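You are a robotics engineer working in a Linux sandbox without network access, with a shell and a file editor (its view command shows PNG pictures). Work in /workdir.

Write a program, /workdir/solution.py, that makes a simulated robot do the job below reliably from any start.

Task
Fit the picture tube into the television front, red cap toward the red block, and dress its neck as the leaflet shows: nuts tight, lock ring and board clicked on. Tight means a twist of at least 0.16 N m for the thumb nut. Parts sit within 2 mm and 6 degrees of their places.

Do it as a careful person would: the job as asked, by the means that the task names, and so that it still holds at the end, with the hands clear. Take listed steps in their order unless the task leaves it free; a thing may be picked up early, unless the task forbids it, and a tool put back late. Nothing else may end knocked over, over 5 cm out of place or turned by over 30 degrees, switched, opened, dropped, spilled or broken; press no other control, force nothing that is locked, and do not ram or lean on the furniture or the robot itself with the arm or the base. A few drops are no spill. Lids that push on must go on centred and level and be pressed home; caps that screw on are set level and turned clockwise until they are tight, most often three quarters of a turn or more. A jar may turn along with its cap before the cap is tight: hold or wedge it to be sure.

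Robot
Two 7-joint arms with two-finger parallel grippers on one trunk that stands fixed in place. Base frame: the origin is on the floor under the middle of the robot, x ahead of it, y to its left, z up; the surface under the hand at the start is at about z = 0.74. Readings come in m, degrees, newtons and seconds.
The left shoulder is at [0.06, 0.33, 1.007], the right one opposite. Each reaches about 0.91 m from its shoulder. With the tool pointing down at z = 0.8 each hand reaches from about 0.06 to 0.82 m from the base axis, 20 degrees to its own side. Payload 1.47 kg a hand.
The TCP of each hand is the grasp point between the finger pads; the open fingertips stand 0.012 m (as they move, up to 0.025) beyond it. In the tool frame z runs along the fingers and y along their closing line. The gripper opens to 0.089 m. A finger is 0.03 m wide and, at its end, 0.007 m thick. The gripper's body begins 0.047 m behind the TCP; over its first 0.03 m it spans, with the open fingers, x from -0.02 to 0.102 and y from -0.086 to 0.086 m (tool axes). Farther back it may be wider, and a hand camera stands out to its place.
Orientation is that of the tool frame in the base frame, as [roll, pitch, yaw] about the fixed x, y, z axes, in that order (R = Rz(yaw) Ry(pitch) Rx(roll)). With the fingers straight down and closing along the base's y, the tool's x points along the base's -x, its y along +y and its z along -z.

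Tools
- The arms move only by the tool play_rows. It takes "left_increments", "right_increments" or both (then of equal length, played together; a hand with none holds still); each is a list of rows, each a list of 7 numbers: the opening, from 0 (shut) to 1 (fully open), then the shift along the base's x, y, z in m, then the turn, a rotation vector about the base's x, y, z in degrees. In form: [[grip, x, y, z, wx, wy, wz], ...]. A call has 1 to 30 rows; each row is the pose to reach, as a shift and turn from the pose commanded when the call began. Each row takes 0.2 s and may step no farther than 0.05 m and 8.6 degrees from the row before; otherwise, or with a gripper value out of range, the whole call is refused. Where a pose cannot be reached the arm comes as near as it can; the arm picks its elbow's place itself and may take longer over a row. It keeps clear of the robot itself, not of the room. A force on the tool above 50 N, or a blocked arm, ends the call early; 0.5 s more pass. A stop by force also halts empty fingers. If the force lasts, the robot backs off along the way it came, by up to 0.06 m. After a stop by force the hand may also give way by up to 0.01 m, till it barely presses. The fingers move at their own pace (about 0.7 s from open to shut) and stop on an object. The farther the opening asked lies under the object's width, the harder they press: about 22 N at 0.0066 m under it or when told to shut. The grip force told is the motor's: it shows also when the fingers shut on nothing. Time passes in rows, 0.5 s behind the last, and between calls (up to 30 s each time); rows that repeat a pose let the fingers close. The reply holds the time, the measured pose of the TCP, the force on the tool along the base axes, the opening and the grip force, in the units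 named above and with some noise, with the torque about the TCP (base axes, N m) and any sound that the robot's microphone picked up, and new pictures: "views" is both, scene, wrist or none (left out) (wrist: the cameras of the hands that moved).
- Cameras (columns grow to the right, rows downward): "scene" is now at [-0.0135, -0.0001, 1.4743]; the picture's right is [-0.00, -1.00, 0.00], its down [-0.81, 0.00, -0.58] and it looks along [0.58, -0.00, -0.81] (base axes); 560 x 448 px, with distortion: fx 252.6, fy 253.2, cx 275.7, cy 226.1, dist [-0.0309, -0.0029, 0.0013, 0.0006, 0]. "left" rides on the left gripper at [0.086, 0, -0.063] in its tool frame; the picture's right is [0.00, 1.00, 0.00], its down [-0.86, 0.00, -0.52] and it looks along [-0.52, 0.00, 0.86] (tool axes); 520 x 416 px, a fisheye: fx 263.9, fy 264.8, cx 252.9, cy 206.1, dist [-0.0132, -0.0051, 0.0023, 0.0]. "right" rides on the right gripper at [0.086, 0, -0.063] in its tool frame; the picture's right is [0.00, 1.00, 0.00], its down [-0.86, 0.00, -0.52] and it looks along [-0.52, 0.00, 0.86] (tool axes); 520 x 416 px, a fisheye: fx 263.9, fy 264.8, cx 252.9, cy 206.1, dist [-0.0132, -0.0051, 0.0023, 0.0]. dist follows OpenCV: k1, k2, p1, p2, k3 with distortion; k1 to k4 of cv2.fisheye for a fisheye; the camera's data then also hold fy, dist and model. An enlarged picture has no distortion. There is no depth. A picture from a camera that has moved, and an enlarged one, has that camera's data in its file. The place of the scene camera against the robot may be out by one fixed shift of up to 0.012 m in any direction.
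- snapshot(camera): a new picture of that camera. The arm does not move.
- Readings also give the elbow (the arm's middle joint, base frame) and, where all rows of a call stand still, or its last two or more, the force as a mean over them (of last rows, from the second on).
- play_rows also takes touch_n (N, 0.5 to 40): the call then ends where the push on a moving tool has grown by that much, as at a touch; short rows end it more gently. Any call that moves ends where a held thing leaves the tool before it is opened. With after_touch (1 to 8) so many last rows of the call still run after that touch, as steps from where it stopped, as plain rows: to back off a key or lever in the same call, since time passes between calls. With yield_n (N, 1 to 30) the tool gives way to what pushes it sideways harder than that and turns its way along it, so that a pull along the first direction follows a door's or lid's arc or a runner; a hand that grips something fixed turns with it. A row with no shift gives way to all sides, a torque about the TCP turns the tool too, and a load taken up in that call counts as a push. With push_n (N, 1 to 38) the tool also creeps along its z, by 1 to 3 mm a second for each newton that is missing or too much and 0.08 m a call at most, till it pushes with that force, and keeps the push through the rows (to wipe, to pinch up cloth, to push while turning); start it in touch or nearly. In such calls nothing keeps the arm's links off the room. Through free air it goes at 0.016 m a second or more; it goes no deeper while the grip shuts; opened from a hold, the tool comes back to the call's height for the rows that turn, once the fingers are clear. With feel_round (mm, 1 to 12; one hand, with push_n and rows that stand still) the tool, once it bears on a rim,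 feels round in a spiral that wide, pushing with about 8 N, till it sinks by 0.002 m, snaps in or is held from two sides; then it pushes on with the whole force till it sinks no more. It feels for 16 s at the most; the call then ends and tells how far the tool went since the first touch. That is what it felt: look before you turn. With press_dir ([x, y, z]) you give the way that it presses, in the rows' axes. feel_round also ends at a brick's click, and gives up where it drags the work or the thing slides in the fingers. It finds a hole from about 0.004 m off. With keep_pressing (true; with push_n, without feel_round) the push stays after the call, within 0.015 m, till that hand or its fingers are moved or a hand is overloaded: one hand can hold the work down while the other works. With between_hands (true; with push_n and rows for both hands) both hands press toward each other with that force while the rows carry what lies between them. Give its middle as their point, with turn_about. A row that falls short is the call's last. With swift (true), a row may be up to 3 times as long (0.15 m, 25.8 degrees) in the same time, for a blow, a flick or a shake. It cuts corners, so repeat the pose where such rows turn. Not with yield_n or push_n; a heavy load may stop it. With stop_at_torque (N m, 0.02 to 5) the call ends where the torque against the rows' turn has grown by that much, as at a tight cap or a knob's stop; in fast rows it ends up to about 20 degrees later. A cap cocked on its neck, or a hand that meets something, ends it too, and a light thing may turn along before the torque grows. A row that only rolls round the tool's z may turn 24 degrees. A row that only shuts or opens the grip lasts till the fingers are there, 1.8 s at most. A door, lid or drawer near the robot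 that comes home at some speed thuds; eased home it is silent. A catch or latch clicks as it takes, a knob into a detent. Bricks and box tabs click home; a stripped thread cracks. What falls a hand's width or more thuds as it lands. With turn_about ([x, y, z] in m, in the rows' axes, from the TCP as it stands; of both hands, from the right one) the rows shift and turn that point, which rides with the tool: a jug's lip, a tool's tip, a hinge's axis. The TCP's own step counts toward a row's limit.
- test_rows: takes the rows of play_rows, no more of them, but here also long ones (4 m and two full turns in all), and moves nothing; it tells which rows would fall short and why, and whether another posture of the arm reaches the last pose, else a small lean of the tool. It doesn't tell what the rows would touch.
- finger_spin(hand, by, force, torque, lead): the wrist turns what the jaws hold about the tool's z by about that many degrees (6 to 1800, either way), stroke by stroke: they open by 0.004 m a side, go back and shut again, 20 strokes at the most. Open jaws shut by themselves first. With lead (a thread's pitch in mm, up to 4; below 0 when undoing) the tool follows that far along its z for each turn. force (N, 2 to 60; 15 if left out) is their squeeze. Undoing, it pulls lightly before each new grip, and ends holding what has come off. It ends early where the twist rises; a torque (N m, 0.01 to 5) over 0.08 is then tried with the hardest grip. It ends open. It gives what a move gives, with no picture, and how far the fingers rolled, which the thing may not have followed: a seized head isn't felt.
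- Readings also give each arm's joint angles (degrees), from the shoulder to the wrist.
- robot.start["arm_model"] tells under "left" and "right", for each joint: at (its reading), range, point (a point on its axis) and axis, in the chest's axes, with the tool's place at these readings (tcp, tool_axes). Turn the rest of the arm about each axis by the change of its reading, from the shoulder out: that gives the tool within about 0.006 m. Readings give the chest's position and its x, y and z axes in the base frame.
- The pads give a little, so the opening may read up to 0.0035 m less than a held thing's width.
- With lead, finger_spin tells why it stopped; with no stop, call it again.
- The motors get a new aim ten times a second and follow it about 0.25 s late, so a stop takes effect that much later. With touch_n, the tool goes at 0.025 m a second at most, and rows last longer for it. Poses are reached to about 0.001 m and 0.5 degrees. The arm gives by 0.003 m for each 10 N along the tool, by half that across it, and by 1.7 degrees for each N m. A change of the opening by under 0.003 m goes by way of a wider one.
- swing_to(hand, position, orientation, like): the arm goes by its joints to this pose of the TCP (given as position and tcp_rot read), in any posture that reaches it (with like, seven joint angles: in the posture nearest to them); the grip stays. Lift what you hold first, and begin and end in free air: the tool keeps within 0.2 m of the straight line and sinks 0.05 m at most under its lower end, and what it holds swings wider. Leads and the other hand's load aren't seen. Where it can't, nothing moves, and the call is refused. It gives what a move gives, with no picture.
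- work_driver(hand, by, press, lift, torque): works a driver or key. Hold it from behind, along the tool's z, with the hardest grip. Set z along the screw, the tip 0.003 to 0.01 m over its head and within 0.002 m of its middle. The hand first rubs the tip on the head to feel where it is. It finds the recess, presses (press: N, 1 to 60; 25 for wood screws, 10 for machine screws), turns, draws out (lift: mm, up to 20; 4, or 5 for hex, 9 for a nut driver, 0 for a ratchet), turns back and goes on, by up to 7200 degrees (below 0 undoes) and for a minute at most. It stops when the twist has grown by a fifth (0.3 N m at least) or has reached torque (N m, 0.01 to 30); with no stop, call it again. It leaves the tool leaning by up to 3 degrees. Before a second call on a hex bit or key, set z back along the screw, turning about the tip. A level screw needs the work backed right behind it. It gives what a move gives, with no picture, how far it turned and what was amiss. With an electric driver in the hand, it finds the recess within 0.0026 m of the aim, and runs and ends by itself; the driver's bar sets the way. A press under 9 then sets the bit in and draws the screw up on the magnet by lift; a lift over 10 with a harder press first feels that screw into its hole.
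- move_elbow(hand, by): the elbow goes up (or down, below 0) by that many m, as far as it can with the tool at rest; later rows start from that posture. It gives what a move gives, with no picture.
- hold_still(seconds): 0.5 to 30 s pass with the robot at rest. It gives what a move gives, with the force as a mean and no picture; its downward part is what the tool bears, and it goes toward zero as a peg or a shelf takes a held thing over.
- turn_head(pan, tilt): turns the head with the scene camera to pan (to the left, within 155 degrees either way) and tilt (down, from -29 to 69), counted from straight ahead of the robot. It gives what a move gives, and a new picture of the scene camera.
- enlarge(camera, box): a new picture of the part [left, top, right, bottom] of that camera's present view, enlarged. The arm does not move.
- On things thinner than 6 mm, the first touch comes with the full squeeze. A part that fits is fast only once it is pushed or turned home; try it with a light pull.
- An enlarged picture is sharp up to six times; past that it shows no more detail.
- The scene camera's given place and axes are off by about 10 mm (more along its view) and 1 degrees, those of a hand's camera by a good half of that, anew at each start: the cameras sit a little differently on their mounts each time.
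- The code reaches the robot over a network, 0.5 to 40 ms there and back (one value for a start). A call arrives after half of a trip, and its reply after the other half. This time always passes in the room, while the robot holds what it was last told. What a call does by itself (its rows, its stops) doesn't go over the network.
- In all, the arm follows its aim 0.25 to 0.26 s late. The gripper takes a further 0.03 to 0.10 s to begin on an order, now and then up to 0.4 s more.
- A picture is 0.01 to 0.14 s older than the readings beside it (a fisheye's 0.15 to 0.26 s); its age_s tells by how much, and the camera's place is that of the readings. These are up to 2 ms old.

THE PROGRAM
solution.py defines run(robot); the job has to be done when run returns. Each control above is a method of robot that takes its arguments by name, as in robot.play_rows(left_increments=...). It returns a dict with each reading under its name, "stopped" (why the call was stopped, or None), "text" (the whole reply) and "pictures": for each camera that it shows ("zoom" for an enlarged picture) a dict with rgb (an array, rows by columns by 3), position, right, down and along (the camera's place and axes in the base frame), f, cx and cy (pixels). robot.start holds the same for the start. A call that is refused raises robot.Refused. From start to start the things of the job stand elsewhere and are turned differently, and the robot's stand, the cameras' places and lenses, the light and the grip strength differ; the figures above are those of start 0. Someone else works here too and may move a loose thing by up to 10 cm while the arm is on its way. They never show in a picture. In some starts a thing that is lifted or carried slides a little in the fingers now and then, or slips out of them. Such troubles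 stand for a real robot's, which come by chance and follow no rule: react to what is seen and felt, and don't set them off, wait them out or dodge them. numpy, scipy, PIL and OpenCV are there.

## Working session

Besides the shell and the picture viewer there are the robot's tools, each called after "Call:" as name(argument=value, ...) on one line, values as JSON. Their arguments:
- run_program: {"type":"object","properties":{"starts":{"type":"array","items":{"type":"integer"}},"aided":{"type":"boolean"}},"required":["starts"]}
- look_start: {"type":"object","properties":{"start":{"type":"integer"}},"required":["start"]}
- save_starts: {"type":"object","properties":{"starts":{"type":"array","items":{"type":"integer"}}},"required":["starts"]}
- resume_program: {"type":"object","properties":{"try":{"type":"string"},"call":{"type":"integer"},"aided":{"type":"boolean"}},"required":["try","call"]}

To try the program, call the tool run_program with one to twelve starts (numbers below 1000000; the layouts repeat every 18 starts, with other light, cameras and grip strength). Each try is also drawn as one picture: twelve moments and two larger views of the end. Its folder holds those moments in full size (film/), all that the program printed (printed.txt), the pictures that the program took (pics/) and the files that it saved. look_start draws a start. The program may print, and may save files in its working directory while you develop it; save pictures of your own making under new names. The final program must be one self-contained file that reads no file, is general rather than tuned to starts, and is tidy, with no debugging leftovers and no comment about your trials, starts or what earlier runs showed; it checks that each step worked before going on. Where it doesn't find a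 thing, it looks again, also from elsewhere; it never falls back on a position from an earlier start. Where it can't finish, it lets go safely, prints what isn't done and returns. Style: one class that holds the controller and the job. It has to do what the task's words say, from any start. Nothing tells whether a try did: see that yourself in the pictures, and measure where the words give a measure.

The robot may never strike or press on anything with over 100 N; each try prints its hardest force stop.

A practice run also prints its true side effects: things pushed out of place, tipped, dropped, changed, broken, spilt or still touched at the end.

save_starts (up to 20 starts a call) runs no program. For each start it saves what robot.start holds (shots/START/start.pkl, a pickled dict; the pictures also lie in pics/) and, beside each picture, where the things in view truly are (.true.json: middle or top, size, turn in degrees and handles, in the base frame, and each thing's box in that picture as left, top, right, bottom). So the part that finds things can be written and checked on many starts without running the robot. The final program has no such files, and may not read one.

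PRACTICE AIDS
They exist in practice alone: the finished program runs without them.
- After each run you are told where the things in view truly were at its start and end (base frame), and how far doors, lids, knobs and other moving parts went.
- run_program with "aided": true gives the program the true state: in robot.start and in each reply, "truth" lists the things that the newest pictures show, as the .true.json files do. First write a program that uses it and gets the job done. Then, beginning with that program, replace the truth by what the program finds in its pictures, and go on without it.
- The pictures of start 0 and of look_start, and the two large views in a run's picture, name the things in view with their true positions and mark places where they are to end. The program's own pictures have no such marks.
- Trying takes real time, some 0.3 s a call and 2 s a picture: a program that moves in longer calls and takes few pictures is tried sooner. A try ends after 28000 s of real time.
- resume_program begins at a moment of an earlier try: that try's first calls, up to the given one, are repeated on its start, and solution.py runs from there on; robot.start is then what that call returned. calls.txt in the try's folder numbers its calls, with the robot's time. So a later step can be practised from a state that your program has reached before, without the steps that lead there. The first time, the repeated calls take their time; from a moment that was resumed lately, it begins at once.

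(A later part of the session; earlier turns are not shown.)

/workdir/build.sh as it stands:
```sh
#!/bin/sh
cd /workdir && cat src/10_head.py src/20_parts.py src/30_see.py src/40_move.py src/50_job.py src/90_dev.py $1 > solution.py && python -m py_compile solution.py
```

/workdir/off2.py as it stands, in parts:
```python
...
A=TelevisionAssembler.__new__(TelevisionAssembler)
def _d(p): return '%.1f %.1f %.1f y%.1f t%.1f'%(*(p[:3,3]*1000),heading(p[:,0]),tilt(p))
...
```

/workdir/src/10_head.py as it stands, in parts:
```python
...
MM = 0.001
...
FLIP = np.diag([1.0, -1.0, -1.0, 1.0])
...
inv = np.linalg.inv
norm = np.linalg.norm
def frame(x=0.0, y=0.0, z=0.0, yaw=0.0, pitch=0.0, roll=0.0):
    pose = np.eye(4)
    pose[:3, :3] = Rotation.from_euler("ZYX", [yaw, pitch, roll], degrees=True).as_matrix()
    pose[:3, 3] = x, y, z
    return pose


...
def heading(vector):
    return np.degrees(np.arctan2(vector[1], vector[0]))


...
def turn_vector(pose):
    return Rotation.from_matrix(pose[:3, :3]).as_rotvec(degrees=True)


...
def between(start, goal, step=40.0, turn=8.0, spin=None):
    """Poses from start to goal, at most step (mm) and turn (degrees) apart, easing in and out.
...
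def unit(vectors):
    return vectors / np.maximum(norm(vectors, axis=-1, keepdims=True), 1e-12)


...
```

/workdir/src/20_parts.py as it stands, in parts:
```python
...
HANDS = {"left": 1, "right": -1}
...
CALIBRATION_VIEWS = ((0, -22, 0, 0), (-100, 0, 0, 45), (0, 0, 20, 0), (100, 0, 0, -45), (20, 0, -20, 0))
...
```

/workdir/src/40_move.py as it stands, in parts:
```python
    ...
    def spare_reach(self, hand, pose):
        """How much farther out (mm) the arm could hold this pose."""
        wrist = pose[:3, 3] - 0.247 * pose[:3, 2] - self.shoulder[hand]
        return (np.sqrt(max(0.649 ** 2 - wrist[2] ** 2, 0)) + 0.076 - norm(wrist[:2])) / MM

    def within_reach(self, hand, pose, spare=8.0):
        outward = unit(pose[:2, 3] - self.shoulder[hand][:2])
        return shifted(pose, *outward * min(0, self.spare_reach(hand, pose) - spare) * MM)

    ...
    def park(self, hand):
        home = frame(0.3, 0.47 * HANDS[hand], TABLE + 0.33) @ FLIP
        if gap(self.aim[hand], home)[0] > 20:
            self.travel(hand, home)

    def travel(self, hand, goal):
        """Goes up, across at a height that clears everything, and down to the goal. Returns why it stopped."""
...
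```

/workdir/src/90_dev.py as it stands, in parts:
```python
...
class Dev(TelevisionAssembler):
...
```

```bash
cd /workdir; awk '$1>940' runs/018_start31/moves.txt | cut -c1-230 | head -30; grep -n "test_rows" *.py | head
```

```text
 948.5 right n75 {'touch_n': 4.0} at 537.5 138.9 820.1 y-26.0 t9.0 err [ 2.3 -0.2  9.9] F [2.9, 0.1, -0.6] M [-0.01, -0.12, -0.06] w 18.0 J7 68  stopped in row 7 (right hand): the force on the tool changed by as much as was asked;
 954.0 right n25  at 533.3 140.0 940.4 y-25.5 t9.2 err [-1.9  0.9  0.8] F [-0.4, 0.9, -1.0] M [-0.05, -0.04, 0.0] w 18.0 J7 69  
 957.0 right n12  at 533.3 139.9 979.5 y-25.5 t9.2 err [-1.9  0.8 -0.1] F [0.4, -0.3, -0.1] M [0.01, -0.03, 0.04] w 18.0 J7 70  
 959.1 right n2  at 532.2 140.0 980.0 y-26.1 t8.5 err [-1.6  1.2  0.8] F [-0.2, -0.2, 0.9] M [0.02, 0.01, 0.01] w 18.0 J7 71  
 960.9 right n6  at 531.8 140.1 973.1 y-26.1 t8.5 err [-2.   1.3  0.9] F [-0.7, -0.4, -0.8] M [-0.01, 0.01, -0.01] w 18.0 J7 70  
 975.2 right n76 {'touch_n': 4.0} at 533.9 137.6 827.8 y-26.4 t8.1 err [ 0.1 -1.2 18. ] F [2.6, -1.2, -0.6] M [-0.11, -0.1, -0.07] w 18.0 J7 69  stopped in row 3 (right hand): the force on the tool changed by as much as was asked;
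 980.6 right n24  at 531.8 140.4 939.4 y-26.3 t8.5 err [-2.   1.6  0.2] F [0.1, 0.2, -0.9] M [-0.01, -0.01, -0.02] w 18.0 J7 70  
 983.5 right n12  at 531.9 140.0 980.7 y-26.3 t8.5 err [-1.9  1.2  1.5] F [0.7, -0.7, -0.2] M [-0.04, -0.05, 0.03] w 18.0 J7 71  
 986.2 right n38  at 458.9 168.2 1019.8 y16.2 t8.4 err [ 171.  -112.8  220.6] F [0.0, 0.6, 0.1] M [0.01, -0.05, 0.05] w 18.0 J7 36  the arm fell short
 987.1 right n1  at 458.9 168.2 1019.8 y16.2 t8.4 err [0. 0. 0.] F [0.0, 0.7, -0.3] M [-0.02, -0.02, 0.0] w 33.6 J7 36  
 991.3 right n24  at 462.3 169.2 891.0 y15.9 t4.0 err [ 3.5  0.7 78. ] F [-2.7, -2.7, 3.4] M [-0.05, -0.26, -0.01] w 34.3 J7 35  stopped in row 18 (right hand): the force on the tool passed its limit at 73 N (the readings are from
 995.0 right n20  at 462.5 171.2 891.6 y14.9 t6.7 err [ 3.8  2.6 78.6] F [-2.3, -2.3, 5.5] M [-0.1, -0.29, -0.05] w 36.8 J7 36  stopped in row 16 (right hand): the force on the tool passed its limit at 70 N (the readings are from 
1002.1 right n29  at 297.2 -468.0 1067.6 y0.4 t0.3 err [-2.8  2.  -2.4] F [-1.0, -0.1, 1.3] M [0.0, 0.02, 0.03] w 33.6 J7 -6  
1024.0 left n27  at 566.9 148.0 809.8 y-28.1 t9.4 err [ 0.6 -1.  -3.2] F [-0.1, 0.3, 0.0] M [0.0, -0.03, 0.0] w 33.7 J7 -6  
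1030.7 left n27  at 300.3 469.0 1067.1 y0.5 t0.4 err [ 0.3 -1.  -2.9] F [-0.8, -0.7, -0.1] M [0.02, -0.02, 0.0] w 33.7 J7 -15  
1055.3 left n27  at 566.5 148.7 811.5 y-28.5 t9.1 err [ 0.2 -0.3 -1.5] F [0.3, -0.5, -0.1] M [0.02, -0.04, -0.03] w 33.7 J7 -7  
1062.0 left n27  at 301.1 469.7 1066.9 y0.5 t0.4 err [ 1.1 -0.3 -3.1] F [-0.2, 0.3, 0.5] M [-0.05, 0.0, -0.02] w 33.7 J7 -15  
1084.6 left n27  at 566.9 148.1 809.8 y-28.1 t9.3 err [ 0.6 -0.9 -3.2] F [-0.7, -0.9, 0.3] M [-0.01, 0.01, -0.01] w 33.7 J7 -6  
1091.2 left n27  at 299.0 469.5 1065.3 y0.3 t0.4 err [-1.  -0.5 -4.7] F [-0.2, -0.1, -0.6] M [0.0, 0.01, -0.03] w 33.7 J7 -15  
1110.5 left n27  at 566.2 148.9 811.0 y-28.3 t9.1 err [-0.1 -0.1 -2. ] F [0.2, -0.3, 0.2] M [0.0, -0.02, 0.04] w 33.7 J7 -6  
1117.1 left n27  at 301.7 470.5 1064.6 y0.3 t0.3 err [ 1.7  0.5 -5.4] F [-0.6, 0.2, 0.4] M [0.02, -0.03, -0.01] w 33.7 J7 -15  
1142.5 left n27  at 566.9 149.0 809.9 y-28.4 t9.1 err [ 0.6  0.  -3.1] F [0.7, 0.6, -0.7] M [0.04, 0.03, -0.01] w 33.7 J7 -6  
1149.2 left n27  at 302.0 469.7 1067.1 y0.4 t0.2 err [ 2.  -0.3 -2.9] F [0.1, 0.0, 0.7] M [0.01, -0.05, 0.01] w 33.7 J7 -15  
1172.7 left n27  at 567.4 148.2 810.8 y-28.4 t9.3 err [ 1.1 -0.8 -2.2] F [0.1, -0.4, 0.5] M [0.01, -0.02, 0.0] w 33.7 J7 -7  
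1179.4 left n27  at 300.3 469.6 1066.3 y0.5 t0.2 err [ 0.3 -0.4 -3.7] F [0.1, 0.1, 0.0] M [-0.01, -0.03, 0.01] w 33.7 J7 -15  
```

```bash
cd /workdir; cat > x2.py <<'EOF'
def run(robot):
    d=Dev(robot)
    for h in HANDS: d.park(h)
    def test(hand,goal):
        start=d.aim[hand]; poses=between(start,goal,150,25)
        rows=[]; turned=np.zeros(3)
        for pose in poses:
            turn = turn_vector(pose @ inv(start))
            turned = min(turn, turn - 360 * unit(turn), key=lambda each: norm(each - turned))
            rows.append(np.r_[1, pose[:3, 3] - start[:3, 3], turned].tolist())
        return robot.test_rows(**{f'{hand}_increments':rows})
    hand='right'
    def pose(x,y,z,tw): return frame(x,y,z,heading(np.array([x,y])-d.shoulder[hand][:2])+tw)@FLIP
    r=test(hand,pose(.29,.28,1.0,0)); print(list(r.keys())); print(r['text'])
    r=test(hand,pose(.5,0,1.0,0)); print(r['text'])
    front=frame(.515,.17,.74)
    for twist, lean, roll, aside in CALIBRATION_VIEWS[2:4]:
        stand = frame(*front[:3, 3], heading(front[:3, 3] - d.shoulder[hand]) + twist, lean, roll)
        g=d.within_reach(hand, stand @ frame(0, aside * MM, 0.24) @ FLIP, 20)
        print(d.travel(hand,g)); print(d.state['text'])
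EOF
./build.sh x2.py
```

```text
(no output)
```

Call:
run_program(starts=[4], aided=true)

```text
start 4: the program ran to its end; ended at 20 s after 6 calls; force stops 0; side effects: none; picture: runs/019_start4/film.png
truly, at the start (base frame, m): television front middle [0.515, 0.173, 0.764], turned -90.0 degrees; picture tube middle [0.534, 0.433, 0.839], turned -90.0 degrees; degaussing coil middle [0.613, -0.198, 0.755], turned -123.0 degrees; deflection yoke middle [0.561, -0.058, 0.781], turned 45.0 degrees; purple magnet ring middle [0.391, -0.082, 0.756], turned 0.0 degrees; purple magnet ring middle [0.466, -0.152, 0.756], turned 0.0 degrees; red magnet ring middle [0.465, -0.012, 0.756], turned 0.0 degrees; red magnet ring middle [0.391, -0.152, 0.756], turned 0.0 degrees; blue magnet ring middle [0.466, -0.222, 0.756], turned 0.0 degrees; blue magnet ring middle [0.39, -0.012, 0.756], turned 0.0 degrees; spacer ring middle [0.466, -0.082, 0.756], turned -90.0 degrees; thumb nut middle [0.388, 0.523, 0.757], turned -90.0 degrees; thumb nut middle [0.388, 0.463, 0.757], turned -90.0 degrees; thumb nut middle [0.389, 0.403, 0.757], turned -90.0 degrees; thumb nut middle [0.389, 0.343, 0.757], turned -90.0 degrees; lock ring middle [0.391, -0.222, 0.753], turned -90.0 degrees
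truly, at the end (base frame, m): television front middle [0.515, 0.173, 0.764], turned -90.0 degrees; picture tube middle [0.534, 0.433, 0.839], turned -90.0 degrees; degaussing coil middle [0.613, -0.198, 0.755], turned -123.0 degrees; deflection yoke middle [0.561, -0.058, 0.781], turned 45.0 degrees; purple magnet ring middle [0.391, -0.082, 0.756], turned 0.0 degrees; purple magnet ring middle [0.466, -0.152, 0.756], turned 0.0 degrees; red magnet ring middle [0.465, -0.012, 0.756], turned 0.0 degrees; red magnet ring middle [0.391, -0.152, 0.756], turned 0.0 degrees; blue magnet ring middle [0.466, -0.222, 0.756], turned 0.0 degrees; blue magnet ring middle [0.39, -0.012, 0.756], turned 0.0 degrees; spacer ring middle [0.466, -0.082, 0.756], turned -90.0 degrees; thumb nut middle [0.388, 0.523, 0.757], turned -90.0 degrees; thumb nut middle [0.388, 0.463, 0.757], turned -90.0 degrees; thumb nut middle [0.389, 0.403, 0.757], turned -90.0 degrees; thumb nut middle [0.389, 0.343, 0.757], turned -90.0 degrees; lock ring middle [0.391, -0.222, 0.753], turned -90.0 degrees
['stopped', 'text', 'every row is in reach', 'truth', 'pictures']
every row is in reach
every row is in reach
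None
t: 18.7
left_position: [0.2998, 0.4703, 1.0703]
left_tcp_rot: [179.9, 0.0, 0.0]
left_force: [0.9, 0.4, -0.7]
left_mean force: [0.27, -0.17, 0.02]
left_moment: [-0.03, -0.02, 0.0]
left_grip_width: 0.0888
left_finger_force: 0.0
left_joint angles: [12.9, -46.8, -27.5, 132.9, -19.6, 90.5, -6.9]
left_elbow: [-0.1116, 0.3933, 1.242]
right_position: [0.56, 0.1014, 0.9649]
right_tcp_rot: [-160.1, 0.2, 47.6]
right_force: [0.1, -0.1, 0.3]
right_mean force: [0.09, 0.18, -0.04]
right_moment: [0.03, -0.01, 0.01]
right_grip_width: 0.0889
right_finger_force: 0.0
right_joint angles: [25.5, 48.3, 17.7, 49.6, 6.4, 87.1, -10.2]
right_elbow: [0.2812, -0.2075, 1.1637]
right joints allow a turn about the tool's z of: [190.0, -180.0]
chest position: [0.0, -0.0002, 1.0071]
chest axes: [[1.0, 0.0, 0.0], [0.0, 1.0, 0.0], [0.0, 0.0, 1.0]]
head pan, tilt: [11.6, 51.9]
the arm fell short
t: 20.4
left_position: [0.2998, 0.4703, 1.0703]
left_tcp_rot: [179.9, 0.0, 0.0]
left_force: [-0.9, 0.2, -0.3]
left_moment: [-0.02, 0.02, 0.01]
left_grip_width: 0.0888
left_finger_force: 0.0
left_joint angles: [12.9, -46.8, -27.5, 132.9, -19.6, 90.5, -6.9]
left_elbow: [-0.1116, 0.3933, 1.242]
right_position: [0.5518, 0.1095, 0.9791]
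right_tcp_rot: [-162.7, 0.0, 60.8]
right_force: [0.1, 0.0, 0.3]
right_moment: [-0.02, 0.01, 0.0]
right_grip_width: 0.0889
right_finger_force: 0.1
right_joint angles: [31.5, 59.8, 17.7, 25.0, 1.1, 102.2, -19.2]
right_elbow: [0.2885, -0.17, 1.1102]
right hand out of reach, approached as far as the arm can: row 5 (row 5: the arm is stretched; short by 0.004 m and 3.0 degrees)
right joints allow a turn about the tool's z of: [200.0, -160.0]
chest position: [0.0, -0.0002, 1.0071]
chest axes: [[1.0, 0.0, 0.0], [0.0, 1.0, 0.0], [0.0, 0.0, 1.0]]
head pan, tilt: [11.6, 51.9]
```

```bash
cd /workdir; cat > t7.py <<'EOF'
from off2 import *
from off2 import _d,_r
A.shoulder={h:np.array([.06,.33*s,1.007]) for h,s in HANDS.items()}
p=frame(0.5518,0.1095,0.9791,60.8,0,-162.7); print(A.spare_reach('right',p))
p=frame(0.56,0.1014,0.9649,47.6,0.2,-160.1); print(A.spare_reach('right',p))
front=frame(.515,.17,.74); G=[]
for twist, lean, roll, aside in CALIBRATION_VIEWS[2:4]:
    stand = frame(*front[:3, 3], heading(front[:3, 3] - A.shoulder['right']) + twist, lean, roll)
    G.append(A.within_reach('right', stand @ frame(0, aside * MM, 0.24) @ FLIP, 20))
for p in between(G[0],G[1]): print(_d(p), round(A.spare_reach('right',p),1))
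EOF
python t7.py
```

```text
3.7752433643321037
20.198405360475345
558.7 104.0 966.0 y51.0 t19.3 15.8
554.9 108.4 967.0 y57.7 t18.0 8.7
551.1 112.8 967.9 y64.4 t16.7 2.9
547.3 117.2 968.9 y71.0 t15.3 -1.5
543.4 121.6 969.9 y77.7 t14.0 -4.7
539.6 126.0 970.8 y84.4 t12.7 -6.6
535.8 130.4 971.8 y91.0 t11.3 -7.2
532.0 134.8 972.8 y97.7 t10.0 -6.8
528.1 139.2 973.7 y104.4 t8.7 -5.3
524.3 143.6 974.7 y111.0 t7.3 -2.9
520.5 148.0 975.7 y117.7 t6.0 0.3
516.7 152.4 976.6 y124.4 t4.7 4.1
512.8 156.8 977.6 y131.0 t3.3 8.4
509.0 161.2 978.6 y137.7 t2.0 13.0
505.2 165.6 979.5 y144.4 t0.7 17.7
503.3 167.8 980.0 y147.7 t0.0 20.0
```

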